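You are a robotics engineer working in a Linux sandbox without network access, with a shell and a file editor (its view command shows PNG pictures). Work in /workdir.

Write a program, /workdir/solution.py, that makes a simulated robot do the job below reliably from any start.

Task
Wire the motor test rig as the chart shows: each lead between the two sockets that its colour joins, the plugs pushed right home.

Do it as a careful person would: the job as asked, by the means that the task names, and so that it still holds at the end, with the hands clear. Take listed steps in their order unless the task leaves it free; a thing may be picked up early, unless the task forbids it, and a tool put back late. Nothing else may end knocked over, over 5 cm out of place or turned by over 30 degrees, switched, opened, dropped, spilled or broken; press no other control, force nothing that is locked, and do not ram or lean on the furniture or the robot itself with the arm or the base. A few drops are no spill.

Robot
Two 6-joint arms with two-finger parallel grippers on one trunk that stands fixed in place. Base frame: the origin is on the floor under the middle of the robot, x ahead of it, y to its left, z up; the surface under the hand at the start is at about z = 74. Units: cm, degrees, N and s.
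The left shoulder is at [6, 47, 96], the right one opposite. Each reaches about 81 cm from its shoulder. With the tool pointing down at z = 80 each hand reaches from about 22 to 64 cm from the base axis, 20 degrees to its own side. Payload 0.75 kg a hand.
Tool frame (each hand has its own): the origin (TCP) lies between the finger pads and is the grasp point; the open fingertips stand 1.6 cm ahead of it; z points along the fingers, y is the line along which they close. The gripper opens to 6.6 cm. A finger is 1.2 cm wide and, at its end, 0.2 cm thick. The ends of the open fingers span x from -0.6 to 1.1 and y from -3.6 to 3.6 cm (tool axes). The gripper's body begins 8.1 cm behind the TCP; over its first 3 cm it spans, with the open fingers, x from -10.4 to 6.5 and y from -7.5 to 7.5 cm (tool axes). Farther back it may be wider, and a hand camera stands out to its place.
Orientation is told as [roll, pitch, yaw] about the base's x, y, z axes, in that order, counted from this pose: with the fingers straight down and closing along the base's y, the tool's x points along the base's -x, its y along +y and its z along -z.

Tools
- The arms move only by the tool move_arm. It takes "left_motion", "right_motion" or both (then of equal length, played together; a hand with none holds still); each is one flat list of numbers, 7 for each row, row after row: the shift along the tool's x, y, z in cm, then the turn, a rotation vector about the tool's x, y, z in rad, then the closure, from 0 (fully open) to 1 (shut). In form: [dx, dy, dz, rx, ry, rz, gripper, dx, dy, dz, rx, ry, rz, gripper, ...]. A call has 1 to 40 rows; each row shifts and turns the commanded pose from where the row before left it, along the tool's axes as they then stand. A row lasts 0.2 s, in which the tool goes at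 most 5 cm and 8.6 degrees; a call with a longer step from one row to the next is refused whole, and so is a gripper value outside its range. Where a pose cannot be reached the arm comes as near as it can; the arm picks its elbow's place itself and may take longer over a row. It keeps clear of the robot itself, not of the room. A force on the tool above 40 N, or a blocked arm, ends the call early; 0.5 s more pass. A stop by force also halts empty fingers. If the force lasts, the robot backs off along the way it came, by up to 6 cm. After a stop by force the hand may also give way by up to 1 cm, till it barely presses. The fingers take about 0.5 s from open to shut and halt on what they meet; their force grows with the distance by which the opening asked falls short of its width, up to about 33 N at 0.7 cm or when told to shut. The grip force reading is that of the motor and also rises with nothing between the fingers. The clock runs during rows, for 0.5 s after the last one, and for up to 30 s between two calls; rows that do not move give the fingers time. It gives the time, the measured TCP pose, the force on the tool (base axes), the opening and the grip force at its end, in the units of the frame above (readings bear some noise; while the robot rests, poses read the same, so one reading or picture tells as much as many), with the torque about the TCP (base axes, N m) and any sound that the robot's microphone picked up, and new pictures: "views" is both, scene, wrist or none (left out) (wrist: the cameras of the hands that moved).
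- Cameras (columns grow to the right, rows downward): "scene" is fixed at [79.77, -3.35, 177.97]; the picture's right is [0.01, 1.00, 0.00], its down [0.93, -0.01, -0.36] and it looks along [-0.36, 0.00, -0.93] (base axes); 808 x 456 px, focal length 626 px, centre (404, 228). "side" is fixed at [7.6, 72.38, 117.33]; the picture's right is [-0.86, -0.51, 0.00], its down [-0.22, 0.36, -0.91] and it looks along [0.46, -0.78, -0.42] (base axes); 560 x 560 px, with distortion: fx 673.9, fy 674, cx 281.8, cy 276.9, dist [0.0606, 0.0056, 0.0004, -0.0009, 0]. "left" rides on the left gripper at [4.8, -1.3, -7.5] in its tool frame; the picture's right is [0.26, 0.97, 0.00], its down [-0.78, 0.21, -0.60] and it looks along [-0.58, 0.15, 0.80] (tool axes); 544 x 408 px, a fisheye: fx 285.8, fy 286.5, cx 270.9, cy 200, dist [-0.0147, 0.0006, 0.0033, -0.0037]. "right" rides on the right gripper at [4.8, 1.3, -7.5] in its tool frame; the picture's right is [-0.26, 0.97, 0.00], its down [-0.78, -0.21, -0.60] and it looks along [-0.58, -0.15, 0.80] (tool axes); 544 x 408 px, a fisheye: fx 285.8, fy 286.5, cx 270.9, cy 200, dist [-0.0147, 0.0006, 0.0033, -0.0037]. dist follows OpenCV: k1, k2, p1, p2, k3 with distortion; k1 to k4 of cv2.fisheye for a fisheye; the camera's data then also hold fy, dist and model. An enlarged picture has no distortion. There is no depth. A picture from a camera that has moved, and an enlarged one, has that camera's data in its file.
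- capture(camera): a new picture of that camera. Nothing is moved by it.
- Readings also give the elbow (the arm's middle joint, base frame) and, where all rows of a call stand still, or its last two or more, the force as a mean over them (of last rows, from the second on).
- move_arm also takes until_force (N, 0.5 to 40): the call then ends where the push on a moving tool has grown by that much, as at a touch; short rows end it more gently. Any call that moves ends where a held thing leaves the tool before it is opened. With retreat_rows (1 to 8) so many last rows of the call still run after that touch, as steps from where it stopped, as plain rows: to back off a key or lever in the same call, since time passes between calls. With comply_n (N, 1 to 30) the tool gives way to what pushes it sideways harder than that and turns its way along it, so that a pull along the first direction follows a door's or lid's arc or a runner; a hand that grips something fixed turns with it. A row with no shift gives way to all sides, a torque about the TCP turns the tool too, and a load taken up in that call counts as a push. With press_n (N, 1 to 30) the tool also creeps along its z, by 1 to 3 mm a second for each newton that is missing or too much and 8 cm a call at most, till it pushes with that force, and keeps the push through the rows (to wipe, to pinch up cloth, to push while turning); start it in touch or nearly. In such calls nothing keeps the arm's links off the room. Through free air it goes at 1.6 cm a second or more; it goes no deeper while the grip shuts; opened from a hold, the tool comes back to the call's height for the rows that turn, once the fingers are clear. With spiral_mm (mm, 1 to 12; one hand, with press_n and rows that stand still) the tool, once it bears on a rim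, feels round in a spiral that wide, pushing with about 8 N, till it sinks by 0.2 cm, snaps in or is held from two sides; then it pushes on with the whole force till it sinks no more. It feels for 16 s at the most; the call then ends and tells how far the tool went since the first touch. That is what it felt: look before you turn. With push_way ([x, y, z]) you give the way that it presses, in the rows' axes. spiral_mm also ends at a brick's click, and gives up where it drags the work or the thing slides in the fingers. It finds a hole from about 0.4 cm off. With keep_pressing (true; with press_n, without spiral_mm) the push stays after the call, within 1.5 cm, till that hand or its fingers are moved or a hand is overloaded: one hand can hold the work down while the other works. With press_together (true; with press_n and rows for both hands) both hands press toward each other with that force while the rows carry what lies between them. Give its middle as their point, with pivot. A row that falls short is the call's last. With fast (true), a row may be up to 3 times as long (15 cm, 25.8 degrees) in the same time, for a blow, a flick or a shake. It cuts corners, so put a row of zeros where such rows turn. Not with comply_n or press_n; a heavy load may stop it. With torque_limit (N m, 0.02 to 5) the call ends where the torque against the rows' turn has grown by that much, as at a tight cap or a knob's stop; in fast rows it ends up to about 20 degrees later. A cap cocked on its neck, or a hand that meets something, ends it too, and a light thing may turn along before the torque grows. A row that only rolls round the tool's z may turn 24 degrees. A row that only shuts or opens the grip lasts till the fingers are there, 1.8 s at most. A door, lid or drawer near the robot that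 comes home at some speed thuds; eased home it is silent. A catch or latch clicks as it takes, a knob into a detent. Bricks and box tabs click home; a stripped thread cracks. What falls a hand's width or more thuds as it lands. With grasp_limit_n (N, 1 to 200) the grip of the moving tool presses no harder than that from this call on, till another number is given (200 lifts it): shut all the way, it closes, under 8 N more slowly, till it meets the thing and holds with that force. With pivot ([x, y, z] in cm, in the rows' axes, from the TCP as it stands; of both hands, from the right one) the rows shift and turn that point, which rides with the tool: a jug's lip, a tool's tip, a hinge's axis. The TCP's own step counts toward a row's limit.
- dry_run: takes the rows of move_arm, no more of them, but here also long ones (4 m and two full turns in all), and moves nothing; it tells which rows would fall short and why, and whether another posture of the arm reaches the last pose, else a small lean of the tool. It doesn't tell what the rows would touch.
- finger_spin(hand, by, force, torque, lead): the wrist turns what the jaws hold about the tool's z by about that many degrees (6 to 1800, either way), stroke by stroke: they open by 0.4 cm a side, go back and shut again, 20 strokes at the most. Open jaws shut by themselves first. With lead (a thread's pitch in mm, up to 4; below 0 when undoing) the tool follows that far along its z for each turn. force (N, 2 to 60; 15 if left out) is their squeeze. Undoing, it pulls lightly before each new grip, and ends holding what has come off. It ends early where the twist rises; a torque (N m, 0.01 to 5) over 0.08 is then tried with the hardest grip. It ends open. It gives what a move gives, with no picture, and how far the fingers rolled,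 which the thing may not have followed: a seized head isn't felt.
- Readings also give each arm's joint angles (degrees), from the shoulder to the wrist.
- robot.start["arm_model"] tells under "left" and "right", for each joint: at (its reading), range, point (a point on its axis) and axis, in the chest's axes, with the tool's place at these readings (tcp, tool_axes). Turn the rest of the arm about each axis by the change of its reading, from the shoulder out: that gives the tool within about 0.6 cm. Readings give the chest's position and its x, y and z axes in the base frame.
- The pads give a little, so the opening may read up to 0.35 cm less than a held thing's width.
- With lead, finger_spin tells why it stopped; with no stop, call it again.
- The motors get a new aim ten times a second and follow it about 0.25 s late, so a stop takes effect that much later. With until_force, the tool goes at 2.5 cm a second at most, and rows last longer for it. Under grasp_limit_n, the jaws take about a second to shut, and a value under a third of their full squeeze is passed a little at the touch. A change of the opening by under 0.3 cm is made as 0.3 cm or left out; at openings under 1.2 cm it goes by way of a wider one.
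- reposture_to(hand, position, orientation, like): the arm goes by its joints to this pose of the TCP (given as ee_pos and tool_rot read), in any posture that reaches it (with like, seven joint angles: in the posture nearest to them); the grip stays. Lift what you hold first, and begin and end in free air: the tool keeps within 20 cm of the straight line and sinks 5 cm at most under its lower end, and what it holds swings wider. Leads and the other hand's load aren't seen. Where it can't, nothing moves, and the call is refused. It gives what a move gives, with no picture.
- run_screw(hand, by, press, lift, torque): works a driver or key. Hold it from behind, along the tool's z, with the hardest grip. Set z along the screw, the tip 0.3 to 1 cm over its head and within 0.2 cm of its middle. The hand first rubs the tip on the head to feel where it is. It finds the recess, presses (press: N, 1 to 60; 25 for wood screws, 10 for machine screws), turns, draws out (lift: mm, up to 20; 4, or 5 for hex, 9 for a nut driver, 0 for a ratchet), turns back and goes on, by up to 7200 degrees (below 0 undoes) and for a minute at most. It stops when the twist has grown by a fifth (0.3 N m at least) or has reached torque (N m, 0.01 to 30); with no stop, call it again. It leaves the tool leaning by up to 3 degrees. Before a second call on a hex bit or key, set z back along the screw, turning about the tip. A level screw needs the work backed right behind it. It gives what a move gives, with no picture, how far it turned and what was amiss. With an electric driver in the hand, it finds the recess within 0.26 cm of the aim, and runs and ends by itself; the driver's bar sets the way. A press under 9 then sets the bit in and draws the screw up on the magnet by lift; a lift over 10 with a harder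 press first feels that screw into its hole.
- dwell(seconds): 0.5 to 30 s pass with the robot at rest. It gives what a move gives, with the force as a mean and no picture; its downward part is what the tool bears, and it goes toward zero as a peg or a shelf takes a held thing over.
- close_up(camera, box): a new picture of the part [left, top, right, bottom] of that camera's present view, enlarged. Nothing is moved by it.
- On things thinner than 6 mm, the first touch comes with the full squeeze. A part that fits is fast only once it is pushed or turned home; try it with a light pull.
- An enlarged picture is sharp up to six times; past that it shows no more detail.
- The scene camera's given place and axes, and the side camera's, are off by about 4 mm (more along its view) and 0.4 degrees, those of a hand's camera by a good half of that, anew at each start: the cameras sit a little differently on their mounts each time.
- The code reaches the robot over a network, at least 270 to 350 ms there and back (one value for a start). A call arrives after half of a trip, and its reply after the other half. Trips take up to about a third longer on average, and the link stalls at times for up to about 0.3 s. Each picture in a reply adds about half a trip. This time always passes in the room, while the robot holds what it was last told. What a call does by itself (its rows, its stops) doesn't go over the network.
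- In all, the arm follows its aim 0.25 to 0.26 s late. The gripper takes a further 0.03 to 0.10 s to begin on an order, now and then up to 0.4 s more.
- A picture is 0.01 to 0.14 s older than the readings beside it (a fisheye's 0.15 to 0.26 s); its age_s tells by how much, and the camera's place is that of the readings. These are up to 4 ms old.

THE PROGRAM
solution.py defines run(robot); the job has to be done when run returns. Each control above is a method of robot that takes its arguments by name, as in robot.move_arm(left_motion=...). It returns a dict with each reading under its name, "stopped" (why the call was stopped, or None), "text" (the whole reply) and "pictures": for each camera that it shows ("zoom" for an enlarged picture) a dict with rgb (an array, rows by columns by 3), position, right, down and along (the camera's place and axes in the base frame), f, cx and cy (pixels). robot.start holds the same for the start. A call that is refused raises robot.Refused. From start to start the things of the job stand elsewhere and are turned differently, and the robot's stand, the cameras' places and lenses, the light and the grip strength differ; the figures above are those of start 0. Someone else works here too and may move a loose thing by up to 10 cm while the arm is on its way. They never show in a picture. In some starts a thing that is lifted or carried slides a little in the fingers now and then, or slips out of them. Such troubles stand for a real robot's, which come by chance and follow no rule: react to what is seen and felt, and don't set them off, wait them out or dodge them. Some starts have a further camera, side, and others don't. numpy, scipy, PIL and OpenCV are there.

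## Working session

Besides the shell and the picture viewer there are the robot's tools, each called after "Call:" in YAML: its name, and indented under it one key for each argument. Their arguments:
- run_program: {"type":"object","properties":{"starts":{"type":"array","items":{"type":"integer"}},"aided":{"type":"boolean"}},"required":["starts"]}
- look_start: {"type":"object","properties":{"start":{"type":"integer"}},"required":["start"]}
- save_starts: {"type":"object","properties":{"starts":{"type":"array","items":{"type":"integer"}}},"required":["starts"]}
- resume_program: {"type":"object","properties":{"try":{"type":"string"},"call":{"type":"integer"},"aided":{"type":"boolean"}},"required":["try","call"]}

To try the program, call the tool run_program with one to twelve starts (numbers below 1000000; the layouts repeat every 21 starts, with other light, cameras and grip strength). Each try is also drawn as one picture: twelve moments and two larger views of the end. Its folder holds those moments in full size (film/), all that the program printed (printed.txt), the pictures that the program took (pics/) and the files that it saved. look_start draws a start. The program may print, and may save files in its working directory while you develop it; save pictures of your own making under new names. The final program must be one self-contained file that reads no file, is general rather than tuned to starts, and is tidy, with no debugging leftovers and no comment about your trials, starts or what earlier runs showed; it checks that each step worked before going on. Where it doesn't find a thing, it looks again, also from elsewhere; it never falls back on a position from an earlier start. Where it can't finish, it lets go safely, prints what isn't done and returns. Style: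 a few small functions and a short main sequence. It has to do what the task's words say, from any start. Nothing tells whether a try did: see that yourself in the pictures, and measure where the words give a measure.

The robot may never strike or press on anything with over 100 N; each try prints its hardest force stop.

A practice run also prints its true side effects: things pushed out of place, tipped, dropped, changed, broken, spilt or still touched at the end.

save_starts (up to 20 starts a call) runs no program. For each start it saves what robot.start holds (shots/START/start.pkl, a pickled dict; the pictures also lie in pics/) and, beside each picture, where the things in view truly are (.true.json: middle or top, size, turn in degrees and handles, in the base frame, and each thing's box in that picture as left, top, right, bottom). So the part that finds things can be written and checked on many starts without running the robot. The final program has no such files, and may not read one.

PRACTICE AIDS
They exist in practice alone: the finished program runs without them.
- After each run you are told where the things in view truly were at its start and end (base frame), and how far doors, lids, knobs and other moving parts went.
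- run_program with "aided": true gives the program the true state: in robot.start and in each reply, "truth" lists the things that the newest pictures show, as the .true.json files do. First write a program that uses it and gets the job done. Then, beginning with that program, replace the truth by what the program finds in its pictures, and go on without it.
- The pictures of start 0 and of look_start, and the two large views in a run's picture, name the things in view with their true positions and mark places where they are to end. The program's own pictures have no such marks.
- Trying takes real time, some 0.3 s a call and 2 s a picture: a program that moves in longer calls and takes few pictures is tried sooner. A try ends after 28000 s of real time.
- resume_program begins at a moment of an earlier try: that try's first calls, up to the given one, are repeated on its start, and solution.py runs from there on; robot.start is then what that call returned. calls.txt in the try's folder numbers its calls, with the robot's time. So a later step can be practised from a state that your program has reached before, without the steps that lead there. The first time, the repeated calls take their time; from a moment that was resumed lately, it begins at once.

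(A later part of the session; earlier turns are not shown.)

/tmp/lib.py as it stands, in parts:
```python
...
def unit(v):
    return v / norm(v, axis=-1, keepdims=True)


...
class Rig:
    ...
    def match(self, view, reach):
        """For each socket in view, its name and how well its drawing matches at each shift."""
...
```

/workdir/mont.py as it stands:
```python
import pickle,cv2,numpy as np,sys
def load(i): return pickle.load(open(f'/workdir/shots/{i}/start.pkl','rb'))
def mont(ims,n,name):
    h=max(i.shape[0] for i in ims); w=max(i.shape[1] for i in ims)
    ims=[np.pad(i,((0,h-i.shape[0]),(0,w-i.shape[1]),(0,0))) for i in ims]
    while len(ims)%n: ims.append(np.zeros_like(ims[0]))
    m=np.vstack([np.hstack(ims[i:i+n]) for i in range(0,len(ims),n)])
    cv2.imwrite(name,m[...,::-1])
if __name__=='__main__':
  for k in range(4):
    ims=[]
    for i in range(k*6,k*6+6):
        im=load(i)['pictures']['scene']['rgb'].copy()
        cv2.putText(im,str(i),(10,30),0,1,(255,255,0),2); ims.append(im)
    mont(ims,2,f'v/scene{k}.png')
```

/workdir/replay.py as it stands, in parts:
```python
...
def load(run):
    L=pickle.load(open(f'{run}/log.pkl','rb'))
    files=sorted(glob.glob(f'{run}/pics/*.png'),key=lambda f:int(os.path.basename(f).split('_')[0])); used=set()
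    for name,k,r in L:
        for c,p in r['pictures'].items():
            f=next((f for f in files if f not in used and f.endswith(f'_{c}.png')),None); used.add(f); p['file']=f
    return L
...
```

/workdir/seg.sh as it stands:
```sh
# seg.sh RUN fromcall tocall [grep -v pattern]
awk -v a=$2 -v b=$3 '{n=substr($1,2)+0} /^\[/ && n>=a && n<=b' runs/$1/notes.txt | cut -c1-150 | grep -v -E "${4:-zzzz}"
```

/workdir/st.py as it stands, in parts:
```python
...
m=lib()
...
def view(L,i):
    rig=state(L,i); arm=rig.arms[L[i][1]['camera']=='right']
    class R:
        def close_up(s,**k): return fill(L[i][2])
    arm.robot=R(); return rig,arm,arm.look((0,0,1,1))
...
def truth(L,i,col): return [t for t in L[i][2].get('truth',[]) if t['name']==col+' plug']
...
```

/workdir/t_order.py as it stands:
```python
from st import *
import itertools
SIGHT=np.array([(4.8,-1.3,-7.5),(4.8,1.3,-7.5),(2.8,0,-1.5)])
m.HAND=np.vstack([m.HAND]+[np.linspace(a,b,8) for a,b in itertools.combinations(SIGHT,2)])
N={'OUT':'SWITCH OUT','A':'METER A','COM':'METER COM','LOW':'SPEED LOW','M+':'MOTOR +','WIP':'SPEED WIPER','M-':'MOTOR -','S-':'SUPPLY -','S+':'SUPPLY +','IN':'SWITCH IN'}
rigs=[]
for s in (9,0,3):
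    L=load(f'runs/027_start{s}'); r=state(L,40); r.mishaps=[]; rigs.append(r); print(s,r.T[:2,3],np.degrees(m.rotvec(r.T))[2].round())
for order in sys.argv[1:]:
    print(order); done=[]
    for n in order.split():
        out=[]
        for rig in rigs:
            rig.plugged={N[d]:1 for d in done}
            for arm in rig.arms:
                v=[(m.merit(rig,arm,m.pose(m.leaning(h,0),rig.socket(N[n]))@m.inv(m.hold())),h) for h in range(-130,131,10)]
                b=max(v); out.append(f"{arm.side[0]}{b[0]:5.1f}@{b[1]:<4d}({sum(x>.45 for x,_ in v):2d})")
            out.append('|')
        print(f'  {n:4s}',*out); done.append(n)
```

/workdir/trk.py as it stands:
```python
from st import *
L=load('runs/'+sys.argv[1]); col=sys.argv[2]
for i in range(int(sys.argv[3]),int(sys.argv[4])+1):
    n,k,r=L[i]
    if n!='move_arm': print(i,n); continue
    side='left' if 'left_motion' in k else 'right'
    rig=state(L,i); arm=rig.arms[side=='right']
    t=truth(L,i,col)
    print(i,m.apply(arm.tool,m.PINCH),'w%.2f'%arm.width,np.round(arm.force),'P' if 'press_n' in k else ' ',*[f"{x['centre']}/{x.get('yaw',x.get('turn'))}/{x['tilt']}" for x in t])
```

View /workdir/v/m.png

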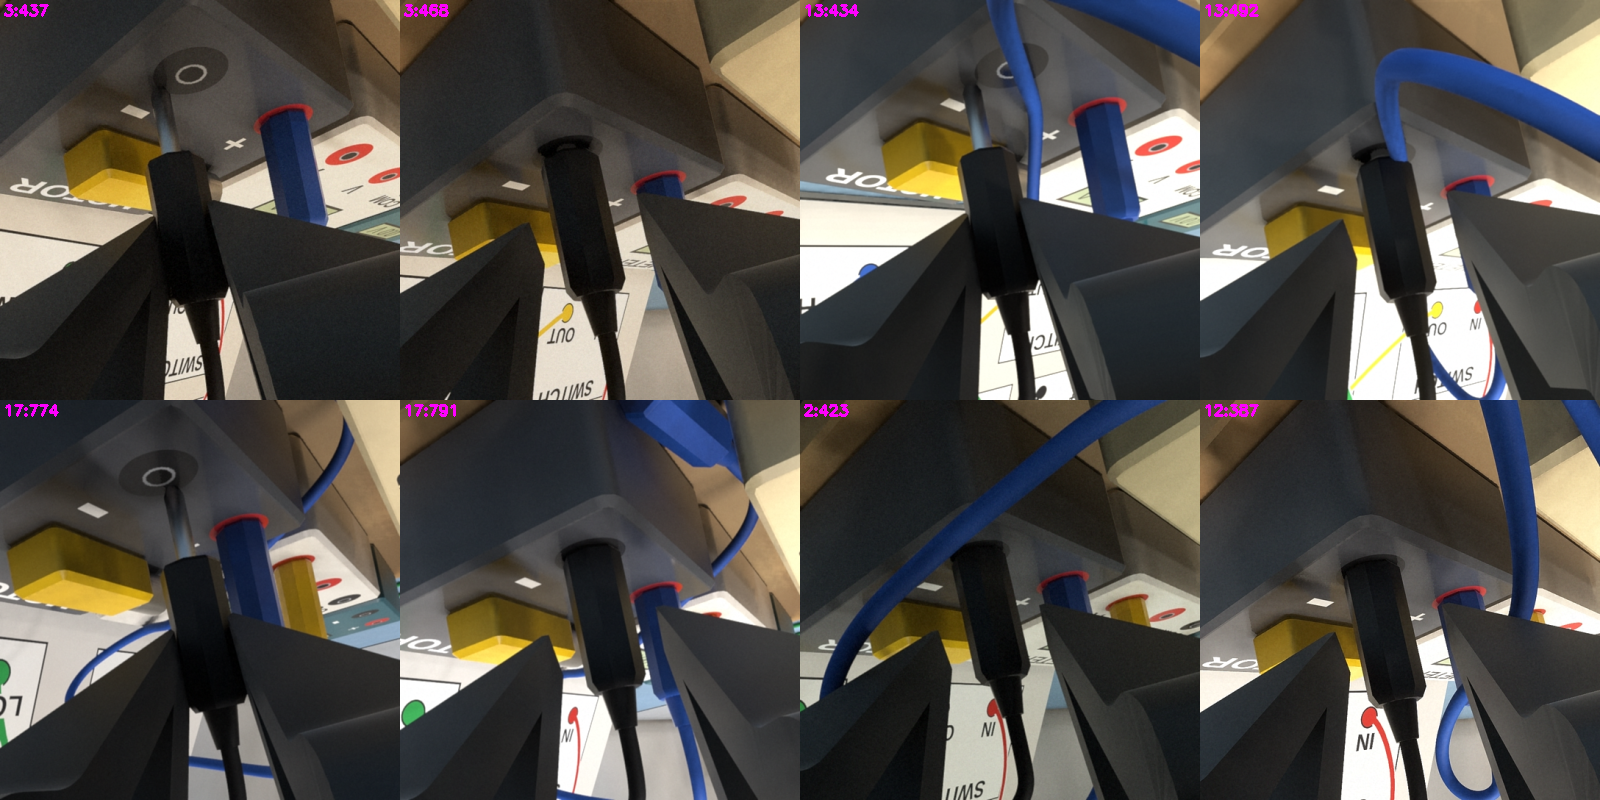

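```bash
cd /workdir && cat > t_gap0.py <<'E'
import re,glob,numpy as np,collections
rows=[]
for f in sorted(glob.glob('runs/029*/notes.txt')):
    for l in open(f):
        g=re.match(r'\[(\d+)\] gap (\S+) (\S+) (\S+) (\S+) \[(.*?)\] \[(.*?)\] \[(.*?)\] T\[(.*?)\]/(\d+)',l)
        if g:
            a=lambda k:np.array(g[k].replace(',',' ').split(),float)
            rows.append((f.split('/')[1],int(g[1]),g[2],g[3],float(g[4]),float(g[5]),a(6),a(7),a(8),a(9),int(g[10])))
by=collections.defaultdict(list)
for r in rows: by[r[9][2]].append(r)
for z in sorted(by):
    R=by[z]; dz=np.array([r[7][2] for r in R]); w=np.array([r[8][0] for r in R]); sh=np.array([r[4] for r in R])
    print(z,len(R),'dz',np.percentile(dz,[0,5,50,95,100]).round(2),'way',np.percentile(w,[0,5,50,95,100]).round(2),'share',np.percentile(sh,[0,5,50]).round(2))
print()
for r in rows:
    if (r[9][2]<79.35 and (r[7][2]>.06 or r[8][0]>0.0 or r[4]<.5)) or (79.35<r[9][2]<79.65): print(r[0][9:],*r[1:6],r[7],r[8][:2],r[9][2],r[10])
E
python3 t_gap0.py
```

```text
77.9 1 dz [0.26 0.26 0.26 0.26 0.26] way [-0.06 -0.06 -0.06 -0.06 -0.06] share [0.34 0.34 0.34]
78.4 1 dz [0.02 0.02 0.02 0.02 0.02] way [-0.26 -0.26 -0.26 -0.26 -0.26] share [0.29 0.29 0.29]
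79.2 3 dz [-0.09 -0.09 -0.07 -0.02 -0.01] way [-0.36 -0.36 -0.34 -0.21 -0.2 ] share [0.63 0.63 0.64]
79.3 110 dz [-0.12 -0.09 -0.01  0.08  0.23] way [-0.64 -0.35 -0.07  0.02  0.12] share [0.21 0.53 0.62]
79.4 4 dz [0.2  0.2  0.21 0.28 0.29] way [-0.55 -0.49  0.06  0.33  0.34] share [0.24 0.26 0.52]
79.5 17 dz [0.14 0.16 0.22 0.27 0.3 ] way [-0.05  0.04  0.31  0.53  0.53] share [0.53 0.56 0.64]
79.6 1 dz [0.27 0.27 0.27 0.27 0.27] way [0.67 0.67 0.67 0.67 0.67] share [0.61 0.61 0.61]
79.7 27 dz [0.31 0.4  0.45 0.5  0.53] way [0.08 0.79 1.   1.14 1.23] share [0.58 0.59 0.68]
79.8 22 dz [0.41 0.43 0.51 0.63 0.65] way [1.   1.08 1.32 1.47 1.48] share [0.37 0.54 0.7 ]
79.9 18 dz [0.5  0.52 0.62 0.69 0.72] way [1.38 1.39 1.54 1.8  1.89] share [0.63 0.65 0.69]
80.1 1 dz [0.4 0.4 0.4 0.4 0.4] way [-0.31 -0.31 -0.31 -0.31 -0.31] share [0.2 0.2 0.2]

11 590 METER_COM green 0.37 0.18 [0.07 0.07 0.08] [0.07 0.09] 79.3 0
12 318 SPEED_WIPER blue 0.61 0.4 [-0.03  0.04  0.02] [ 0.03 -0.02] 79.3 1
12 463 SUPPLY_- black 0.59 0.2 [-0.04 -0.18  0.1 ] [-0.01  0.01] 79.3 1
12 826 SWITCH_IN red 0.66 0.29 [0.04 0.07 0.26] [0.14 0.24] 79.5 0
12 842 SWITCH_IN red 0.66 0.29 [0.04 0.06 0.26] [0.16 0.28] 79.5 1
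12 857 SWITCH_IN red 0.65 0.28 [0.01 0.16 0.3 ] [0.19 0.28] 79.5 1
12 873 SWITCH_IN red 0.66 0.28 [0.03 0.06 0.21] [0.06 0.31] 79.5 1
13 348 MOTOR_+ blue 0.61 0.33 [-0.01  0.04  0.07] [-0.03 -0.04] 79.3 1
13 402 SPEED_WIPER blue 0.54 0.44 [ 0.12  0.01 -0.09] [ 0.05 -0.07] 79.3 1
13 463 MOTOR_- black 0.57 0.22 [0.08 0.15 0.16] [0.53 0.01] 79.5 1
13 478 MOTOR_- black 0.67 0.26 [-0.02 -0.1   0.25] [0.44 0.05] 79.5 0
13 492 MOTOR_- black 0.66 0.27 [-0.02 -0.06  0.22] [0.34 0.04] 79.4 1
13 908 METER_A yellow 0.61 0.36 [-0.03  0.03  0.07] [-0.05 -0.02] 79.3 1
15 93 SWITCH_OUT yellow 0.52 0.34 [-0.08 -0.17 -0.02] [0.08 0.08] 79.3 1
15 398 MOTOR_- black 0.58 0.2 [0.08 0.22 0.22] [0.11 0.14] 79.5 0
15 414 MOTOR_- black 0.59 0.18 [0.07 0.18 0.19] [-0.05  0.12] 79.5 0
15 431 MOTOR_- black 0.6 0.21 [0.14 0.23 0.19] [0.12 0.14] 79.5 0
15 461 MOTOR_- black 0.67 0.31 [0.06 0.01 0.26] [0.43 0.05] 79.5 0
15 470 MOTOR_- black 0.61 0.41 [0.16 0.25 0.27] [0.67 0.01] 79.6 0
15 487 MOTOR_- black 0.61 0.26 [0.1  0.13 0.14] [ 0.19 -0.02] 79.5 2
15 504 MOTOR_- black 0.67 0.27 [ 0.05 -0.03  0.26] [0.31 0.03] 79.5 2
17 302 MOTOR_+ blue 0.24 0.22 [-0.02  0.09  0.2 ] [-0.55 -0.19] 79.4 30
17 565 MOTOR_+ blue 0.29 0.13 [-0.08 -0.04  0.02] [-0.26 -0.39] 78.4 31
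17 642 MOTOR_+ blue 0.67 0.33 [-0.1  -0.14  0.06] [0.08 0.  ] 79.3 1
2 98 SWITCH_OUT yellow 0.6 0.33 [0.01 0.11 0.09] [-0.07  0.02] 79.3 0
2 275 MOTOR_+ blue 0.64 0.3 [-0.04 -0.08  0.03] [0.01 0.  ] 79.3 1
2 495 SUPPLY_- black 0.59 0.23 [ 0.02 -0.05  0.1 ] [0.12 0.03] 79.3 1
2 598 METER_COM green 0.63 0.19 [-0.04 -0.24  0.1 ] [-0.05 -0.01] 79.3 1
2 677 SPEED_LOW green 0.21 0.2 [0.07 0.16 0.23] [-0.64 -0.09] 79.3 69
2 826 SUPPLY_+ red 0.63 0.35 [0.03 0.14 0.08] [-0.05  0.03] 79.3 1
2 838 SUPPLY_+ red 0.64 0.36 [0.05 0.14 0.08] [-0.07 -0.  ] 79.3 1
2 855 SUPPLY_+ red 0.62 0.33 [0.03 0.17 0.08] [-0.13  0.04] 79.3 1
2 892 SUPPLY_+ red 0.34 0.16 [0.08 0.23 0.26] [-0.06  0.19] 77.9 19
3 75 SWITCH_OUT yellow 0.59 0.31 [-0.05  0.2   0.08] [-0.03  0.03] 79.3 0
3 468 MOTOR_- black 0.66 0.35 [ 0.01 -0.15  0.2 ] [0.28 0.03] 79.4 1
3 638 METER_COM green 0.32 0.18 [-0.    0.03 -0.06] [-0.01 -0.07] 79.3 0
8 154 METER_A yellow 0.69 0.4 [-0.01  0.01  0.22] [ 0.49 -0.06] 79.5 1
9 500 METER_COM green 0.53 0.38 [-0.05 -0.02  0.22] [0.53 0.06] 79.5 1
9 513 METER_COM green 0.64 0.32 [-0.09 -0.02  0.2 ] [0.42 0.04] 79.5 1
9 525 METER_COM green 0.59 0.31 [-0.13 -0.02  0.19] [0.37 0.03] 79.5 1
9 536 METER_COM green 0.62 0.3 [-0.11 -0.02  0.22] [0.44 0.05] 79.5 1
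9 572 METER_COM green 0.39 0.36 [-0.01 -0.04  0.29] [-0.16  0.74] 79.4 44
```

```bash
cd /workdir && cat > t_gap1.py <<'E'
from st import *
import re,glob,collections
rows=[]
for f in sorted(glob.glob('runs/029*/notes.txt')):
    L=load(f[:-10])
    for l in open(f):
        g=re.match(r'\[(\d+)\] gap (\S+) (\S+) (\S+) (\S+) \[(.*?)\] \[(.*?)\] \[(.*?)\] T\[(.*?)\]/(\d+)',l)
        if g:
            a=lambda k:np.array(g[k].replace(',',' ').split(),float)
            rig,arm,v=view(L,int(g[1]))
            home,d=a(6),a(7); c=v.T[:3,3]; r=home+d-c
            t=(home-c)[:2]@r[:2]/(r[:2]@r[:2]); dz2=(c+t*r-home)[2]
            rows.append((f.split('/')[1],int(g[1]),g[2],g[3],float(g[4]),float(g[5]),home,d,a(8),a(9),int(g[10]),dz2,np.degrees(np.arcsin(-m.unit(r)[2])),arm.force[2]))
pickle.dump(rows,open('gaps.pkl','wb'))
by=collections.defaultdict(list)
for r in rows:
    if r[10]<5: by[r[9][2]].append(r)
for z in sorted(by):
    R=by[z]; dz=np.array([r[7][2] for r in R]); w=np.array([r[11] for r in R])
    print(z,len(R),'dz',np.percentile(dz,[0,5,50,95,100]).round(2),'dz2',np.percentile(w,[0,5,50,95,100]).round(2),'mix',np.percentile((w+dz)/2,[0,5,50,95,100]).round(2), 'el',np.median([r[12] for r in R]).round())
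R=by[79.3]; X=np.array([[r[7][2],r[11],r[8][0],r[13]] for r in R]); print(X.std(0),np.corrcoef(X.T).round(2))
E
python3 t_gap1.py
```

```text
79.2 3 dz [-0.09 -0.09 -0.07 -0.02 -0.01] dz2 [-0.13 -0.13 -0.13 -0.12 -0.12] mix [-0.11 -0.11 -0.1  -0.07 -0.06] el 25.0
79.3 109 dz [-0.12 -0.09 -0.01  0.08  0.1 ] dz2 [-0.21 -0.16 -0.05  0.05  0.12] mix [-0.16 -0.12 -0.04  0.06  0.1 ] el 24.0
79.4 2 dz [0.2  0.2  0.21 0.22 0.22] dz2 [0.15 0.15 0.17 0.19 0.19] mix [0.17 0.18 0.19 0.2  0.21] el 24.0
79.5 17 dz [0.14 0.16 0.22 0.27 0.3 ] dz2 [0.13 0.15 0.23 0.31 0.32] mix [0.16 0.17 0.23 0.27 0.27] el 23.0
79.6 1 dz [0.27 0.27 0.27 0.27 0.27] dz2 [0.4 0.4 0.4 0.4 0.4] mix [0.33 0.33 0.33 0.33 0.33] el 23.0
79.7 27 dz [0.31 0.4  0.45 0.5  0.53] dz2 [0.33 0.36 0.42 0.49 0.5 ] mix [0.32 0.39 0.43 0.49 0.52] el 22.0
79.8 22 dz [0.41 0.43 0.51 0.63 0.65] dz2 [0.41 0.44 0.5  0.58 0.6 ] mix [0.41 0.44 0.51 0.59 0.61] el 21.0
79.9 18 dz [0.5  0.52 0.62 0.69 0.72] dz2 [0.51 0.52 0.58 0.69 0.72] mix [0.51 0.52 0.61 0.7  0.7 ] el 21.0
[0.06 0.07 0.13 2.62] [[ 1.    0.75  0.55 -0.06]
 [ 0.75  1.    0.75 -0.01]
 [ 0.55  0.75  1.    0.05]
 [-0.06 -0.01  0.05  1.  ]]
```

```bash
cd /workdir && python3 trk.py 029_start2 green 648 680 | cut -c1-130; python3 trk.py 029_start2 red 876 894 | cut -c1-130;  python3 trk.py 029_start17 blue 552 567 | cut -c1-130
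```

```text
648 [ 45.04 -11.82  81.7 ] w1.04 [ 0. -5.  1.]   [44.6, -12.5, 81.1]/60.0/11 [54.0, -7.4, 79.3]/-49.0/0
649 [ 44.67 -11.94  80.67] w1.04 [0. 1. 1.] P [44.6, -12.8, 80.3]/60.0/37 [54.0, -7.4, 79.3]/-49.0/0
650 [ 44.16 -11.74  80.  ] w1.04 [-5.  8. 10.]   [44.2, -12.7, 79.9]/61.0/52 [54.0, -7.4, 79.3]/-49.0/0
651 [ 43.86 -11.58  78.87] w1.04 [-2.  3. 15.]   [44.0, -12.5, 79.1]/58.0/72 [54.0, -7.4, 79.3]/-49.0/0
652 [ 43.88 -11.55  78.89] w1.04 [-1.  1.  5.]   [44.0, -12.5, 79.1]/58.0/72 [54.0, -7.4, 79.3]/-49.0/0
653 [ 43.81 -11.59  78.89] w2.21 [ 1. -2.  3.]   [44.1, -12.6, 79.3]/62.0/68 [54.0, -7.4, 79.3]/-49.0/0
654 [ 43.61 -11.01  78.89] w2.21 [ 1. -3.  0.]   [44.1, -12.5, 79.4]/61.0/66 [54.0, -7.4, 79.3]/-49.0/0
655 [ 43.66 -10.96  79.  ] w2.24 [  4. -10.  -6.]   [44.0, -12.3, 79.4]/59.0/66 [54.0, -7.4, 79.3]/-49.0/0
656 [ 43.7  -10.96  79.47] w2.24 [-0. -2. -6.]   [43.8, -12.1, 79.6]/59.0/61 [54.0, -7.4, 79.3]/-49.0/0
657 [ 43.94 -11.4   80.54] w2.24 [ 0.  1. -3.]   [43.3, -11.7, 80.1]/63.0/48 [54.0, -7.4, 79.3]/-49.0/0
658 [ 43.77 -11.59  80.75] w2.24 [-0.  2. -3.]   [43.1, -11.6, 80.1]/65.0/45 [54.0, -7.4, 79.3]/-49.0/0
659 [ 43.82 -11.62  80.83] w2.24 [ 3. -8. -4.]   [42.9, -11.5, 80.2]/66.0/43 [54.0, -7.4, 79.3]/-49.0/0
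660 [ 43.75 -11.58  80.71] w2.24 [  4. -10.  -3.]   [42.9, -11.4, 80.2]/66.0/44 [54.0, -7.4, 79.3]/-49.0/0
661 [ 43.69 -11.43  80.38] w2.24 [  5. -14.  -5.]   [42.8, -11.4, 80.0]/66.0/48 [54.0, -7.4, 79.3]/-49.0/0
662 close_up
663 [ 43.61 -11.52  80.41] w1.04 [  6. -12.   0.]   [42.5, -11.8, 80.1]/60.0/48 [54.0, -7.4, 79.3]/-49.0/0
664 [ 43.56 -11.6   80.36] w1.04 [-2.  3.  4.]   [42.5, -11.8, 80.0]/60.0/49 [54.0, -7.4, 79.3]/-49.0/0
665 [ 42.96 -11.28  78.77] w1.04 [ 2. -5. 10.]   [41.9, -11.5, 78.6]/59.0/86 [54.0, -7.4, 79.3]/-49.0/0
666 [ 42.98 -11.27  78.76] w1.04 [-2.  8.  5.]   [41.9, -11.5, 78.5]/59.0/87 [54.0, -7.4, 79.3]/-49.0/0
667 [ 42.99 -11.28  78.75] w1.04 [-2.  4.  6.]   [41.9, -11.5, 78.5]/59.0/87 [54.0, -7.4, 79.3]/-49.0/0
668 [ 42.98 -11.19  78.76] w1.04 [-2.  3.  2.]   [41.9, -11.4, 78.5]/59.0/86 [54.0, -7.4, 79.3]/-49.0/0
669 [ 43.07 -11.09  78.81] w2.21 [ 0. -2.  2.]   [41.9, -11.3, 78.5]/61.0/87 [54.0, -7.4, 79.3]/-49.0/0
670 [ 43.08 -11.3   78.81] w2.27 [ 1. -8. -2.]   [41.9, -11.3, 78.5]/61.0/88 [54.0, -7.4, 79.3]/-49.0/0
671 [ 44.26 -11.02  80.09] w2.24 [  5. -13.  -6.]   [42.1, -10.9, 79.1]/56.0/73 [54.0, -7.4, 79.3]/-49.0/0
672 [ 43.99 -11.12  80.09] w2.24 [ 0. -1. -4.]   [42.0, -10.7, 79.1]/56.0/73 [54.0, -7.4, 79.3]/-49.0/0
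673 [ 43.72 -11.62  80.68] w2.24 [-1.  3. -2.]   [41.6, -10.7, 79.4]/68.0/66 [54.0, -7.4, 79.3]/-49.0/0
674 [ 43.75 -11.65  80.74] w2.24 [ 2. -6. -2.]   [41.6, -10.7, 79.4]/69.0/66 [54.0, -7.4, 79.3]/-49.0/0
675 [ 43.77 -11.69  80.79] w2.24 [ 4. -9. -2.]   [41.6, -10.6, 79.4]/69.0/65 [54.0, -7.4, 79.3]/-49.0/0
676 [ 43.66 -11.45  80.36] w2.24 [  4. -10.  -4.]   [41.5, -10.6, 79.3]/69.0/69 [54.0, -7.4, 79.3]/-49.0/0
677 close_up
678 [ 43.56 -11.5   80.24] w0.00 [  5. -10.  -0.]   [41.6, -10.3, 79.2]/57.0/70 [54.0, -7.4, 79.3]/-49.0/0
679 [ 43.52 -11.58  80.29] w0.00 [-1.  2.  0.]   [41.5, -10.4, 79.3]/57.0/70 [54.0, -7.4, 79.3]/-49.0/0
680 [ 43.48 -11.69  80.38] w2.49 [-1.  1. -2.]   [41.5, -10.4, 79.2]/63.0/70 [54.0, -7.4, 79.3]/-49.0/0
876 [54.33  2.48 82.61] w1.04 [ 6. -3. -2.]   [50.0, 11.6, 75.0]/38.0/72 [54.0, 1.8, 81.1]/-168.0/14
877 [54.3   2.45 82.59] w1.04 [ 7. -4. -3.]   [50.0, 11.6, 75.0]/38.0/71 [54.0, 1.8, 81.1]/-168.0/14
878 [54.14  2.54 82.35] w1.04 [ 8. -5. -2.]   [50.0, 11.6, 75.0]/38.0/71 [53.8, 1.9, 80.8]/-168.0/14
879 [54.08  2.51 82.33] w1.04 [ 2. -0. -3.]   [50.0, 11.6, 75.0]/38.0/72 [53.7, 1.8, 80.8]/-168.0/14
880 [54.16  2.46 82.49] w1.04 [-4.  2.  0.]   [50.0, 11.6, 75.0]/38.0/71 [53.8, 1.8, 81.0]/-168.0/14
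881 [54.11  2.4  80.93] w1.04 [ 5. -5.  8.] P [50.0, 11.5, 75.0]/36.0/72 [53.8, 2.3, 80.1]/-171.0/44
882 [54.03  2.35 80.67] w1.04 [ 0. -2. 11.]   [50.0, 11.5, 75.0]/36.0/72 [53.7, 2.3, 80.0]/-172.0/50
883 [53.99  2.67 79.53] w1.04 [-0. -1. 14.]   [50.0, 11.5, 75.0]/38.0/70 [53.6, 2.8, 79.1]/-170.0/65
884 [53.87  2.73 79.49] w1.04 [ 4. -4.  2.]   [50.1, 11.6, 75.1]/39.0/69 [53.5, 2.9, 79.1]/-170.0/67
885 [53.85  2.74 79.52] w2.24 [ 0. -0.  1.]   [49.9, 11.4, 74.6]/20.0/89 [53.4, 4.9, 78.0]/161.0/18
886 [53.12  3.5  78.8 ] w2.27 [ 4. -2. -2.]   [49.9, 11.4, 74.6]/20.0/89 [53.3, 5.1, 77.1]/160.0/15
887 [53.17  3.45 79.  ] w2.24 [ 4. -2. -4.]   [49.9, 11.4, 74.6]/19.0/89 [53.2, 5.1, 77.3]/162.0/16
888 [53.49  3.37 79.77] w2.24 [ 0. -1. -6.]   [49.9, 11.4, 74.6]/19.0/89 [53.2, 4.9, 77.8]/164.0/17
889 [53.83  3.19 80.41] w2.24 [-1.  0. -3.]   [49.9, 11.4, 74.6]/19.0/89 [53.3, 4.9, 78.0]/166.0/19
890 [53.84  3.18 80.46] w2.24 [ 5. -4. -4.]   [49.9, 11.4, 74.6]/19.0/89 [53.3, 4.9, 78.1]/166.0/19
891 [53.73  3.21 80.31] w2.24 [12. -7. -4.]   [49.9, 11.4, 74.6]/19.0/89 [53.3, 4.9, 77.9]/167.0/19
892 close_up
893 [53.8   3.23 80.37] w0.00 [ 8. -5.  0.]   [49.9, 11.4, 74.6]/19.0/89 [53.2, 4.9, 77.8]/-173.0/20
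894 [54.12  3.34 80.43] w0.00 [ 3. -2.  0.]   [49.9, 11.4, 74.6]/19.0/90 [53.5, 5.0, 77.9]/-176.0/19
552 close_up
553 [ 53.34 -14.4   81.92] w1.02 [2. 2. 0.]   [51.8, -15.8, 75.9]/-162.0/84 [54.1, -14.2, 81.0]/-46.0/14
554 [ 53.13 -14.66  81.67] w1.02 [ 4.  4. -1.]   [51.8, -15.8, 75.9]/-162.0/84 [53.9, -14.4, 80.8]/-46.0/14
555 [ 53.1  -14.67  81.67] w1.02 [ 6.  5. -4.]   [51.8, -15.8, 75.9]/-162.0/84 [53.9, -14.5, 80.8]/-46.0/14
556 [ 53.   -14.75  81.68] w1.02 [ 6.  4. -6.]   [51.8, -15.8, 75.9]/-162.0/84 [53.8, -14.6, 80.8]/-46.0/14
557 [ 52.93 -14.79  81.69] w1.02 [ 3.  3. -5.]   [51.8, -15.8, 75.9]/-163.0/84 [53.7, -14.6, 80.8]/-46.0/14
558 [ 52.91 -14.74  81.73] w1.02 [ 0. -1. -4.]   [51.8, -15.8, 75.9]/-163.0/84 [53.7, -14.5, 80.8]/-46.0/14
559 [ 53.08 -14.52  81.99] w1.02 [-1. -1. -5.]   [51.8, -15.8, 75.9]/-163.0/84 [53.8, -14.4, 81.1]/-46.0/14
560 [ 52.88 -14.11  79.99] w1.02 [-2. -0.  2.] P [51.8, -15.8, 75.9]/-161.0/83 [53.2, -13.9, 79.4]/-49.0/37
561 [ 52.88 -14.11  80.  ] w1.02 [-2. -2.  2.]   [51.8, -15.8, 75.9]/-161.0/83 [53.2, -13.9, 79.4]/-49.0/37
562 [ 52.88 -14.1   80.01] w2.22 [-2. -2.  1.]   [51.8, -15.8, 75.9]/-161.0/83 [52.8, -14.0, 79.4]/-85.0/34
563 [ 52.08 -14.55  78.68] w2.22 [-0.  1. -4.]   [51.8, -15.8, 75.9]/-162.0/83 [52.7, -14.4, 79.0]/-104.0/62
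564 [ 52.64 -14.05  80.22] w2.22 [ 1.  2. -5.]   [51.8, -15.8, 75.9]/-163.0/84 [52.1, -13.9, 78.4]/-98.0/31
565 close_up
566 [ 52.74 -13.99  80.37] w0.50 [1. 1. 1.]   [51.9, -15.9, 75.9]/-165.0/82 [51.8, -13.9, 78.5]/-99.0/18
567 [ 52.7  -13.84  80.37] w0.50 [ 0.  3. -0.]   [51.9, -15.8, 75.9]/-165.0/83 [51.8, -13.7, 78.5]/-99.0/18
```

```bash
cd /workdir && sh seg.sh 029_start2 611 652 "  cross" | cut -c1-140;  sh seg.sh 029_start2 862 884 "  cross" | cut -c1-140; sh seg.sh 029_start17 545 562 | cut -c1-140; python3 trk.py 029_start2 green 626 649 | cut -c1-100;
```

```text
[611] inspect 1.15 [0.66 0.83 0.67] [51.71 11.76 74.6 ] [-86.13   5.8 ] T[51.7, 11.5, 74.7]/86
[611] MOVE SPEED LOW left (51.5,13.4,74.7)@-84 [  -0.    0. -110.] 1.52 (45.8,16.0,74.5)@-120 turn
[614] settle 2 [ 0.05 -0.26 -0.2 ] [-0.25 -0.01 -0.06]
[615] near 1.06 0.78 [51.49 13.51 74.69] [ 0.02 -0.01  0.12] [-2.04 -0.29 -5.96]
[616] settle 1 [0.   0.1  0.02] [-0.02  0.   -0.  ]
[619] grip 1.04 [-0.32  0.18 -0.29] T[51.8, 11.5, 74.7]/86
[621] settle 1 [ 0.31 -0.07 -0.49] [-0.42 -0.5   0.28]
[627] turned 1.12 [ 0.04 -0.76  0.49] [1.64 2.35 1.11] T[44.6, 15.3, 75.1]/108
[628] regrip 1.04 T[44.8, 15.5, 74.7]/85
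[631] held 0.71 1.04 [ 0.21 -0.14  0.02] [ 1.74 -0.21  0.04] T[44.4, 16.1, 78.1]/86
[631] seat SPEED LOW 0.79 -30.0
[633] held 0.67 1.04 [ 0.24 -0.06 -0.04] [ 0.01 -0.41  0.13] T[45.2, -12.5, 89.0]/7
[635] settle 1 [ 0.07  0.1  -0.02] [ 0.05 -0.   -0.06]
[637] held 0.64 1.04 [ 0.38 -0.07 -0.03] [0.27 2.67 0.01] T[44.6, -12.1, 80.8]/7
[637] way 0.85 [-0.53 -0.39  0.  ] [ 0.25 -0.13 -0.17] T[44.6, -12.1, 80.8]/7
[648] settle 8 [ 0.08 -0.05  0.06] [ 1.26  0.93 -0.55]
[649] spiral [-0.4  -0.06 -0.8 ] [0.3 1.3 1.1] T[44.6, -12.8, 80.3]/37
[650]   bear 14 [ 44.03 -11.75  76.86] [-4.9  7.5 10. ] False T[44.2, -12.7, 79.9]/52
[651]   bear 20 [ 43.71 -11.53  75.73] [-2.1  2.9 15.3] False T[44.0, -12.5, 79.1]/72
[862] PULLED -5.31 1.04 T[54.0, -2.2, 79.3]/0
[864] held 0.64 1.04 [ 0.46 -0.13  1.08] [0.79 0.42 1.17] T[55.5, 0.8, 91.2]/12
[864] side [-0.1  3.5  0. ] 1.52
[867] settle 2 [ 0.02 -0.16  0.14] [-0.24 -0.22 -0.37]
[869] settle 1 [ 0.04 -0.02  0.35] [-0.32  0.07  0.25]
[870] held 0.71 1.04 [ 0.82 -0.09  0.91] [-0.84  4.59  1.48] T[53.8, 0.9, 80.8]/18
[880] settle 8 [ 0.06 -0.02  0.07] [-0.4  -0.5  -0.55]
[881] spiral [ 0.   -0.12 -1.36] [ 4.6 -4.6  8.4] T[53.8, 2.3, 80.1]/44
[882]   bear 14 [53.94  2.79 76.53] [ 0.2 -1.8 10.7] False T[53.7, 2.3, 80.0]/50
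[883]   bear 20 [53.82  3.17 75.4 ] [-0.5 -0.8 14.5] False T[53.6, 2.8, 79.1]/65
[545] PULLED -3.15 1.02 T[55.3, -13.0, 83.6]/6
[547] held 0.78 1.02 [0.25 0.   0.25] [ 2.34  5.53 -0.31] T[54.9, -13.1, 90.4]/8
[547] side [-3.5   0.01  0.  ] 0.96
[549] settle 1 [-0.06 -0.03 -0.09] [0.41 0.43 0.02]
[551] settle 1 [ 0.17 -0.01  0.33] [ 0.63 -0.49 -0.22]
[552] held 0.68 1.02 [0.49 0.01 0.36] [ 2.    8.53 -0.93] T[54.7, -14.3, 80.8]/17
[559] settle 6 [0.02 0.   0.15] [ 0.48 -1.06  0.3 ]
[560] spiral [-0.17  0.4  -1.86] [-2.3 -0.5  1.8] T[53.2, -13.9, 79.4]/37
626 [44.17 15.46 74.54] w1.15 [-5.  8.  4.]   [44.5, 15.2, 75.1]/-30.0/108 [54.0, -7.4, 79.3]/-49.0/
627 [44.24 15.49 74.52] w1.12 [-7.  8.  7.] P [44.6, 15.3, 75.1]/-30.0/108 [54.0, -7.4, 79.3]/-49.0/
628 [44.32 15.51 74.53] w1.04 [-4.  3.  6.]   [44.8, 15.5, 74.7]/-29.0/85 [54.0, -7.4, 79.3]/-49.0/0
629 [44.31 15.52 74.54] w1.04 [-0. -1.  3.]   [44.8, 15.5, 74.7]/-29.0/85 [54.0, -7.4, 79.3]/-49.0/0
630 [44.   16.17 77.89] w1.04 [ 1. -1. -5.]   [44.4, 16.1, 78.0]/-29.0/86 [54.0, -7.4, 79.3]/-49.0/0
631 close_up
632 [ 45.8  -11.82  89.64] w1.04 [-4.  8.  2.]   [45.2, -12.5, 89.0]/60.0/7 [54.0, -7.4, 79.3]/-49.0
633 close_up
634 [ 45.5  -11.81  83.38] w1.04 [ 0. -1.  2.]   [45.0, -12.5, 82.8]/60.0/7 [54.0, -7.4, 79.3]/-49.0
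635 [ 45.   -11.41  81.57] w1.04 [ 1. -2.  2.]   [44.5, -12.0, 81.0]/60.0/6 [54.0, -7.4, 79.3]/-49.0
636 [ 45.1  -11.5   81.44] w1.04 [-4.  6.  6.] P [44.6, -12.1, 80.8]/60.0/7 [54.0, -7.4, 79.3]/-49.0
637 close_up
638 [ 45.12 -11.49  81.45] w1.04 [-1.  3.  6.]   [44.6, -12.1, 80.8]/59.0/7 [54.0, -7.4, 79.3]/-49.0
639 [ 44.9  -11.12  81.44] w1.04 [  5. -10.  -4.]   [44.4, -11.8, 80.8]/60.0/5 [54.0, -7.4, 79.3]/-4
640 [ 45.46 -11.58  82.54] w1.04 [  4. -11.  -6.]   [45.0, -12.3, 81.9]/60.0/9 [54.0, -7.4, 79.3]/-4
641 [ 45.21 -11.79  82.63] w1.04 [ 1. -2. -2.]   [44.7, -12.5, 82.0]/60.0/9 [54.0, -7.4, 79.3]/-49.0
642 [ 45.36 -12.1   83.23] w1.04 [-4. 10.  2.]   [44.8, -12.8, 82.6]/60.0/10 [54.0, -7.4, 79.3]/-49.
643 [ 45.37 -12.28  83.07] w1.04 [ 0. -1.  2.]   [44.9, -12.9, 82.5]/61.0/11 [54.0, -7.4, 79.3]/-49.
644 [ 45.05 -11.96  82.09] w1.04 [ 0. -3.  2.]   [44.6, -12.6, 81.5]/61.0/11 [54.0, -7.4, 79.3]/-49.
645 [ 44.98 -11.92  81.88] w1.04 [ 2. -4.  0.]   [44.5, -12.6, 81.3]/61.0/11 [54.0, -7.4, 79.3]/-49.
646 [ 44.98 -11.92  81.85] w1.04 [-1.  3.  2.]   [44.5, -12.6, 81.2]/60.0/11 [54.0, -7.4, 79.3]/-49.
647 [ 44.97 -11.94  81.83] w1.04 [-2.  1.  2.]   [44.5, -12.6, 81.2]/60.0/11 [54.0, -7.4, 79.3]/-49.
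648 [ 45.04 -11.82  81.7 ] w1.04 [ 0. -5.  1.]   [44.6, -12.5, 81.1]/60.0/11 [54.0, -7.4, 79.3]/-49.
649 [ 44.67 -11.94  80.67] w1.04 [0. 1. 1.] P [44.6, -12.8, 80.3]/60.0/37 [54.0, -7.4, 79.3]/-49.0/0
```

```bash
cd /workdir && sed -i '/^SIGHT/d;/^m.HAND/d' t_order.py && python3 t_order.py "OUT A M+ WIP M- S- COM LOW S+ IN" "M- S- OUT A M+ WIP COM LOW S+ IN" "M- S- M+ WIP OUT A COM LOW S+ IN" "COM LOW OUT A M+ WIP M- S- S+ IN" | cut -c1-130; python3 - <<'E'
from st import *
L=load('runs/029_start2'); print(truth(L,648,'green')[0])
E
```

```text
9 [ 49.64 -14.87] 1.0
0 [ 50.64 -10.31] 0.0
3 [49.21 -5.59] -0.0
OUT A M+ WIP M- S- COM LOW S+ IN
  OUT  l  1.4@-30 ( 6) r  1.5@0   (12) | l  1.5@-20 ( 9) r  1.5@90  (12) | l  1.5@-90 (12) r  1.5@90  (11) |
  A    l -3.4@70  ( 0) r  1.5@-20 (11) | l -3.4@60  ( 0) r  1.5@-20 (10) | l  0.2@-50 ( 0) r  1.5@-20 ( 9) |
  M+   l -3.4@70  ( 0) r  1.3@60  ( 3) | l -3.4@60  ( 0) r  1.5@60  ( 4) | l -3.5@70  ( 0) r  1.3@0   ( 5) |
  WIP  l -3.4@60  ( 0) r  1.5@-30 (15) | l  0.1@-60 ( 0) r  1.5@90  (14) | l  0.9@-30 ( 4) r  1.5@-10 (12) |
  M-   l -3.4@70  ( 0) r  1.5@60  ( 4) | l -3.4@60  ( 0) r  1.5@60  ( 4) | l -3.5@70  ( 0) r  1.4@70  ( 5) |
  S-   l  0.8@-30 ( 2) r  1.4@90  ( 4) | l  1.2@-70 ( 4) r  1.0@80  ( 4) | l  1.5@-80 ( 3) r  1.0@80  ( 2) |
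  COM  l -3.4@70  ( 0) r  0.5@10  ( 1) | l -0.0@-60 ( 0) r  0.7@20  ( 2) | l -0.0@-80 ( 0) r  0.7@20  ( 2) |
  LOW  l -0.4@-60 ( 0) r  1.5@-20 ( 5) | l  0.8@-40 ( 2) r  1.5@-10 ( 6) | l  1.4@-30 ( 3) r  1.5@-10 ( 6) |
  S+   l  1.3@-70 ( 5) r  0.8@0   ( 3) | l  1.5@-70 ( 7) r  0.4@10  ( 0) | l  1.5@-80 ( 7) r -0.3@60  ( 0) |
  IN   l  1.5@-20 ( 8) r  1.5@0   ( 5) | l  1.5@-10 (11) r  1.5@0   ( 4) | l  1.5@-90 (11) r  1.0@0   ( 2) |
M- S- OUT A M+ WIP COM LOW S+ IN
  M-   l -3.4@70  ( 0) r  1.5@-30 (11) | l -3.4@60  ( 0) r  1.5@-20 (10) | l -3.5@70  ( 0) r  1.5@-20 (10) |
  S-   l  0.8@-30 ( 2) r  1.5@0   ( 9) | l  1.2@-70 ( 6) r  1.5@70  ( 8) | l  1.5@-10 ( 7) r  1.4@20  ( 4) |
  OUT  l  1.4@-30 ( 6) r  1.5@0   (12) | l  1.5@-20 ( 9) r  1.5@90  (12) | l  1.5@-90 (12) r  1.5@90  (11) |
  A    l -3.4@70  ( 0) r  1.5@-20 ( 7) | l -3.4@60  ( 0) r  1.5@-20 ( 6) | l  0.2@-50 ( 0) r  1.5@-20 ( 5) |
  M+   l -3.4@70  ( 0) r  0.7@-10 ( 1) | l -3.4@60  ( 0) r  1.0@0   ( 2) | l -3.5@70  ( 0) r  1.0@0   ( 2) |
  WIP  l -3.4@60  ( 0) r  1.5@-30 (14) | l  0.1@-60 ( 0) r  1.5@-20 (13) | l  0.9@-30 ( 4) r  1.5@-10 (12) |
  COM  l -3.4@70  ( 0) r  0.5@10  ( 1) | l -0.0@-60 ( 0) r  0.7@20  ( 2) | l -0.0@-80 ( 0) r  0.7@20  ( 2) |
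  LOW  l -0.4@-60 ( 0) r  1.5@-20 ( 5) | l  0.8@-40 ( 2) r  1.5@-10 ( 6) | l  1.4@-30 ( 3) r  1.5@-10 ( 6) |
  S+   l  1.3@-70 ( 5) r  0.8@0   ( 3) | l  1.5@-70 ( 7) r  0.4@10  ( 0) | l  1.5@-80 ( 7) r -0.3@60  ( 0) |
  IN   l  1.5@-20 ( 8) r  1.5@0   ( 5) | l  1.5@-10 (11) r  1.5@0   ( 4) | l  1.5@-90 (11) r  1.0@0   ( 2) |
M- S- M+ WIP OUT A COM LOW S+ IN
  M-   l -3.4@70  ( 0) r  1.5@-30 (11) | l -3.4@60  ( 0) r  1.5@-20 (10) | l -3.5@70  ( 0) r  1.5@-20 (10) |
  S-   l  0.8@-30 ( 2) r  1.5@0   ( 9) | l  1.2@-70 ( 6) r  1.5@70  ( 8) | l  1.5@-10 ( 7) r  1.4@20  ( 4) |
  M+   l -3.4@70  ( 0) r  1.4@-60 ( 7) | l -3.4@60  ( 0) r  1.3@-40 ( 6) | l -3.5@70  ( 0) r  1.2@-40 ( 5) |
  WIP  l -3.4@60  ( 0) r  1.5@-30 (15) | l  0.1@-60 ( 0) r  1.5@-20 (14) | l  1.0@-80 ( 4) r  1.5@-10 (12) |
  OUT  l  1.4@-30 ( 6) r  1.5@0   (11) | l  1.5@-20 ( 9) r  1.5@10  (10) | l  1.5@-90 (12) r  1.5@10  (10) |
  A    l -3.4@70  ( 0) r  1.1@-40 ( 4) | l -3.4@60  ( 0) r  1.1@-40 ( 2) | l  0.2@-50 ( 0) r  0.5@-30 ( 1) |
  COM  l -3.4@70  ( 0) r  0.5@10  ( 1) | l -0.0@-60 ( 0) r  0.7@20  ( 2) | l -0.0@-80 ( 0) r  0.7@20  ( 2) |
  LOW  l -0.4@-60 ( 0) r  1.5@-20 ( 5) | l  0.8@-40 ( 2) r  1.5@-10 ( 6) | l  1.4@-30 ( 3) r  1.5@-10 ( 6) |
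  S+   l  1.3@-70 ( 5) r  0.8@0   ( 3) | l  1.5@-70 ( 7) r  0.4@10  ( 0) | l  1.5@-80 ( 7) r -0.3@60  ( 0) |
  IN   l  1.5@-20 ( 8) r  1.5@0   ( 5) | l  1.5@-10 (11) r  1.5@0   ( 4) | l  1.5@-90 (11) r  1.0@0   ( 2) |
COM LOW OUT A M+ WIP M- S- S+ IN
  COM  l -3.4@70  ( 0) r  1.5@0   (10) | l  0.7@-40 ( 2) r  1.5@70  ( 9) | l  1.3@-70 ( 5) r  1.5@10  ( 7) |
  LOW  l  0.1@-60 ( 0) r  1.5@-20 (14) | l  1.0@-40 ( 4) r  1.5@90  (14) | l  1.4@-30 ( 6) r  1.5@0   (13) |
  OUT  l  1.4@-30 ( 6) r  1.5@0   ( 6) | l  1.5@-20 ( 9) r  1.5@10  ( 6) | l  1.5@-90 (12) r  1.5@10  ( 6) |
  A    l -3.4@70  ( 0) r  1.1@60  ( 4) | l -3.4@60  ( 0) r  1.5@60  ( 4) | l -0.0@-40 ( 0) r  0.9@70  ( 4) |
  M+   l -3.4@70  ( 0) r  1.3@60  ( 3) | l -3.4@60  ( 0) r  1.5@60  ( 4) | l -3.5@70  ( 0) r  1.0@60  ( 5) |
  WIP  l -3.4@60  ( 0) r  1.5@100 ( 9) | l -0.3@-60 ( 0) r  1.5@90  ( 9) | l  0.0@-80 ( 0) r  1.5@90  ( 8) |
  M-   l -3.4@70  ( 0) r  1.5@60  ( 4) | l -3.4@60  ( 0) r  1.5@60  ( 4) | l -3.5@70  ( 0) r  1.4@70  ( 5) |
  S-   l  0.8@-30 ( 2) r  0.2@-30 ( 0) | l  1.2@-70 ( 4) r -0.0@80  ( 0) | l  1.5@-80 ( 3) r -0.0@60  ( 0) |
  S+   l  1.3@-70 ( 5) r  0.8@0   ( 3) | l  1.5@-70 ( 7) r  0.4@10  ( 0) | l  1.5@-80 ( 7) r -0.3@60  ( 0) |
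  IN   l  1.5@-20 ( 8) r  1.5@0   ( 5) | l  1.5@-10 (11) r  1.5@0   ( 4) | l  1.5@-90 (11) r  1.0@0   ( 2) |
{'name': 'green plug', 'centre': [44.6, -12.5, 81.1], 'size': [1.1, 1.1, 5.3], 'yaw': 60.0, 'tilt': 11, 'foot_top_z': [78.4, 83.8]}
```

```bash
cd /workdir && cat t_h3.py mk_held.py replay.py; grep -h -c "" runs/029*/notes.txt | head -1; grep -h "^\[.*\] held" runs/029*/notes.txt | python3 -c "
import sys,re,numpy as np
R=[]
for l in sys.stdin:
    g=re.match(r'\[(\d+)\] held (\S+) (\S+) \[(.*?)\] \[(.*?)\] T\[(.*?)\]/(\d+)',l)
    if g and 80.5<float(g[6].split(',')[2])<81.2: R.append((float(g[2]),*map(float,g[4].split()),*map(float,g[5].split()),int(g[7])))
R=np.array(R); print(len(R)); print(np.bincount(R[:,-1].astype(int))); print(R[R[:,-1]>4])
"
```

```text
from st import *
import time
from multiprocessing import Pool
D=pickle.load(open('held.pkl','rb'))
TT=eval(os.environ.get('TT','(20,35,50,65,80,95)')); SP=np.array(eval(os.environ.get('SP','(2,10,1.5,.4,.1,.6)')))
def get(o):
    arm=m.Arm.__new__(m.Arm); arm.__dict__.update(o['arm']); v=m.View.__new__(m.View); v.__dict__.update(o['v']); v.arm=arm; v.rgb=cv2.imread(o['file'])[...,::-1].copy(); return arm,v
def one(o):
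    arm,v=get(o); t0=time.process_time()
    share,T=m.fit_plug(v,o['col'],[arm.tool@m.hold(t)@m.pose(p=(0,0,z)) for t in TT for z in (-.6,0,.6)],SP)
    tilt=np.degrees(np.arccos(-T[2,2])); d=m.inv(arm.tool@m.hold())@T
    return share,tilt-o['t']['tilt'],np.degrees(m.rotvec(d))[1],time.process_time()-t0,T
if __name__=='__main__':
    cv2.setNumThreads(1)
    S=[o for o in D if o['t']['tilt']>12]
    R=Pool(2).map(one,S); A=np.array([r[:4] for r in R])
    print(len(S),'time',A[:,3].mean(),'|err| pct 50/80/90/max',np.percentile(abs(A[:,1]),[50,80,90,100]),'share pct 0/10/50',np.percentile(A[:,0],[0,10,50]))
    ims=[]
    for o,r in zip(S,R):
        if abs(r[1])>4 or r[0]<.6:
            print(o['run'],o['i'],o['col'],o['t']['tilt'],np.array(r[:3]))
            im=cv2.resize(draw(get(o)[1],[r[4]]),(260,260),interpolation=cv2.INTER_AREA); cv2.putText(im,f"{o['run'][2:3]}{o['run'][8:]}:{o['i']} {r[0]:.2f} e{r[1]:.0f} t{r[2]:.0f}",(3,15),0,.45,(255,0,255),1); ims.append(im)
    if ims: mont(ims[:24],6,'v/m.png')
from st import *
out=[]
for run in sys.argv[1:]:
  L=load('runs/'+run); col=None
  for l in open(f'runs/{run}/notes.txt'):
    w=l.split()
    if len(w)<2: continue
    if w[1]=='plugs': col=w[2]
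    if w[1]=='held':
        i=int(w[0][1:-1]); rig,arm,v=view(L,i); arm.robot=None; arm.view=None
        p=m.apply(arm.tool,m.PINCH)
        T=[t for t in L[i][2].get('truth',[]) if t['name'].endswith(' plug') and t['name'].split()[0] in m.COLOURS and np.linalg.norm(np.array(t['centre'])-p)<2.5]
        if T and arm.width>.9:
            t=min(T,key=lambda t:np.linalg.norm(np.array(t['centre'])-p))
            out.append(dict(run=run,i=i,col=t['name'].split()[0],t=t,arm={k:x for k,x in arm.__dict__.items()},v={k:x for k,x in v.__dict__.items() if k not in('arm','rgb')},file=L[i][2]['pictures']['zoom']['file']))
pickle.dump(out,open('held.pkl','wb')); print(len(out))
import collections
print(collections.Counter((o['col'],o['t']['tilt']>30) for o in out))
import pickle,glob,cv2,numpy as np,types,sys,os
def load(run):
    L=pickle.load(open(f'{run}/log.pkl','rb'))
    files=sorted(glob.glob(f'{run}/pics/*.png'),key=lambda f:int(os.path.basename(f).split('_')[0])); used=set()
    for name,k,r in L:
        for c,p in r['pictures'].items():
            f=next((f for f in files if f not in used and f.endswith(f'_{c}.png')),None); used.add(f); p['file']=f
    return L
def fill(r):
    r=dict(r); r['pictures']={c:dict(p,rgb=cv2.imread(p['file'])[...,::-1].copy()) for c,p in r['pictures'].items() if p['file']}; return r
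class End(BaseException): pass
class Replay:
    class Refused(Exception): pass
    def __init__(s,run,upto=1e9):
        s.L=load(run); s.i=0; s.start=fill(s.L[0][2]); s.upto=upto
    def __getattr__(s,name):
        def f(**k):
            s.i+=1
            if s.i>=min(len(s.L),s.upto+1): raise End('end')
            if s.L[s.i][0]!=name: raise End(f'diverged at {s.i}: {name} vs {s.L[s.i][0]}')
            return fill(s.L[s.i][2])
        return f
def module(path):
    m=types.ModuleType('sol'); exec(compile(open(path).read(),path,'exec'),m.__dict__); m._live=True; return m
def lib():
    m=types.ModuleType('sol'); src=''.join(open(f).read() for f in sorted(glob.glob('/workdir/src/*.py')))
    open('/tmp/lib.py','w').write(src); exec(compile(src,'/tmp/lib.py','exec'),m.__dict__); m.dbg=lambda *a:None; return m
np.set_printoptions(suppress=True,precision=2,linewidth=200)
325
112
[ 2 22 59 19  2  0  3  2  0  1  0  0  0  0  0  0  0  1  1]
[[ 7.10e-01  2.40e-01  1.00e-01  9.00e-02 -1.10e-01  4.23e+00 -6.40e-01
   7.00e+00]
 [ 8.40e-01  4.30e-01 -5.00e-02  3.40e-01  1.21e+00  6.02e+00 -6.00e-01
   9.00e+00]
 [ 6.80e-01  4.90e-01  1.00e-02  3.60e-01  2.00e+00  8.53e+00 -9.30e-01
   1.70e+01]
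 [ 7.90e-01  6.40e-01  7.00e-02 -2.10e-01 -7.50e-01  6.86e+00 -4.50e-01
   6.00e+00]
 [ 6.40e-01  3.80e-01 -7.00e-02 -3.00e-02  2.70e-01  2.67e+00  1.00e-02
   7.00e+00]
 [ 7.10e-01  8.20e-01 -9.00e-02  9.10e-01 -8.40e-01  4.59e+00  1.48e+00
   1.80e+01]
 [ 6.00e-01 -2.00e-02  1.10e-01  8.60e-01 -1.56e+00 -6.59e+00 -1.58e+00
   6.00e+00]
 [ 7.90e-01  6.30e-01 -2.00e-02 -7.00e-02 -1.00e-01  5.08e+00 -7.90e-01
   6.00e+00]]
```

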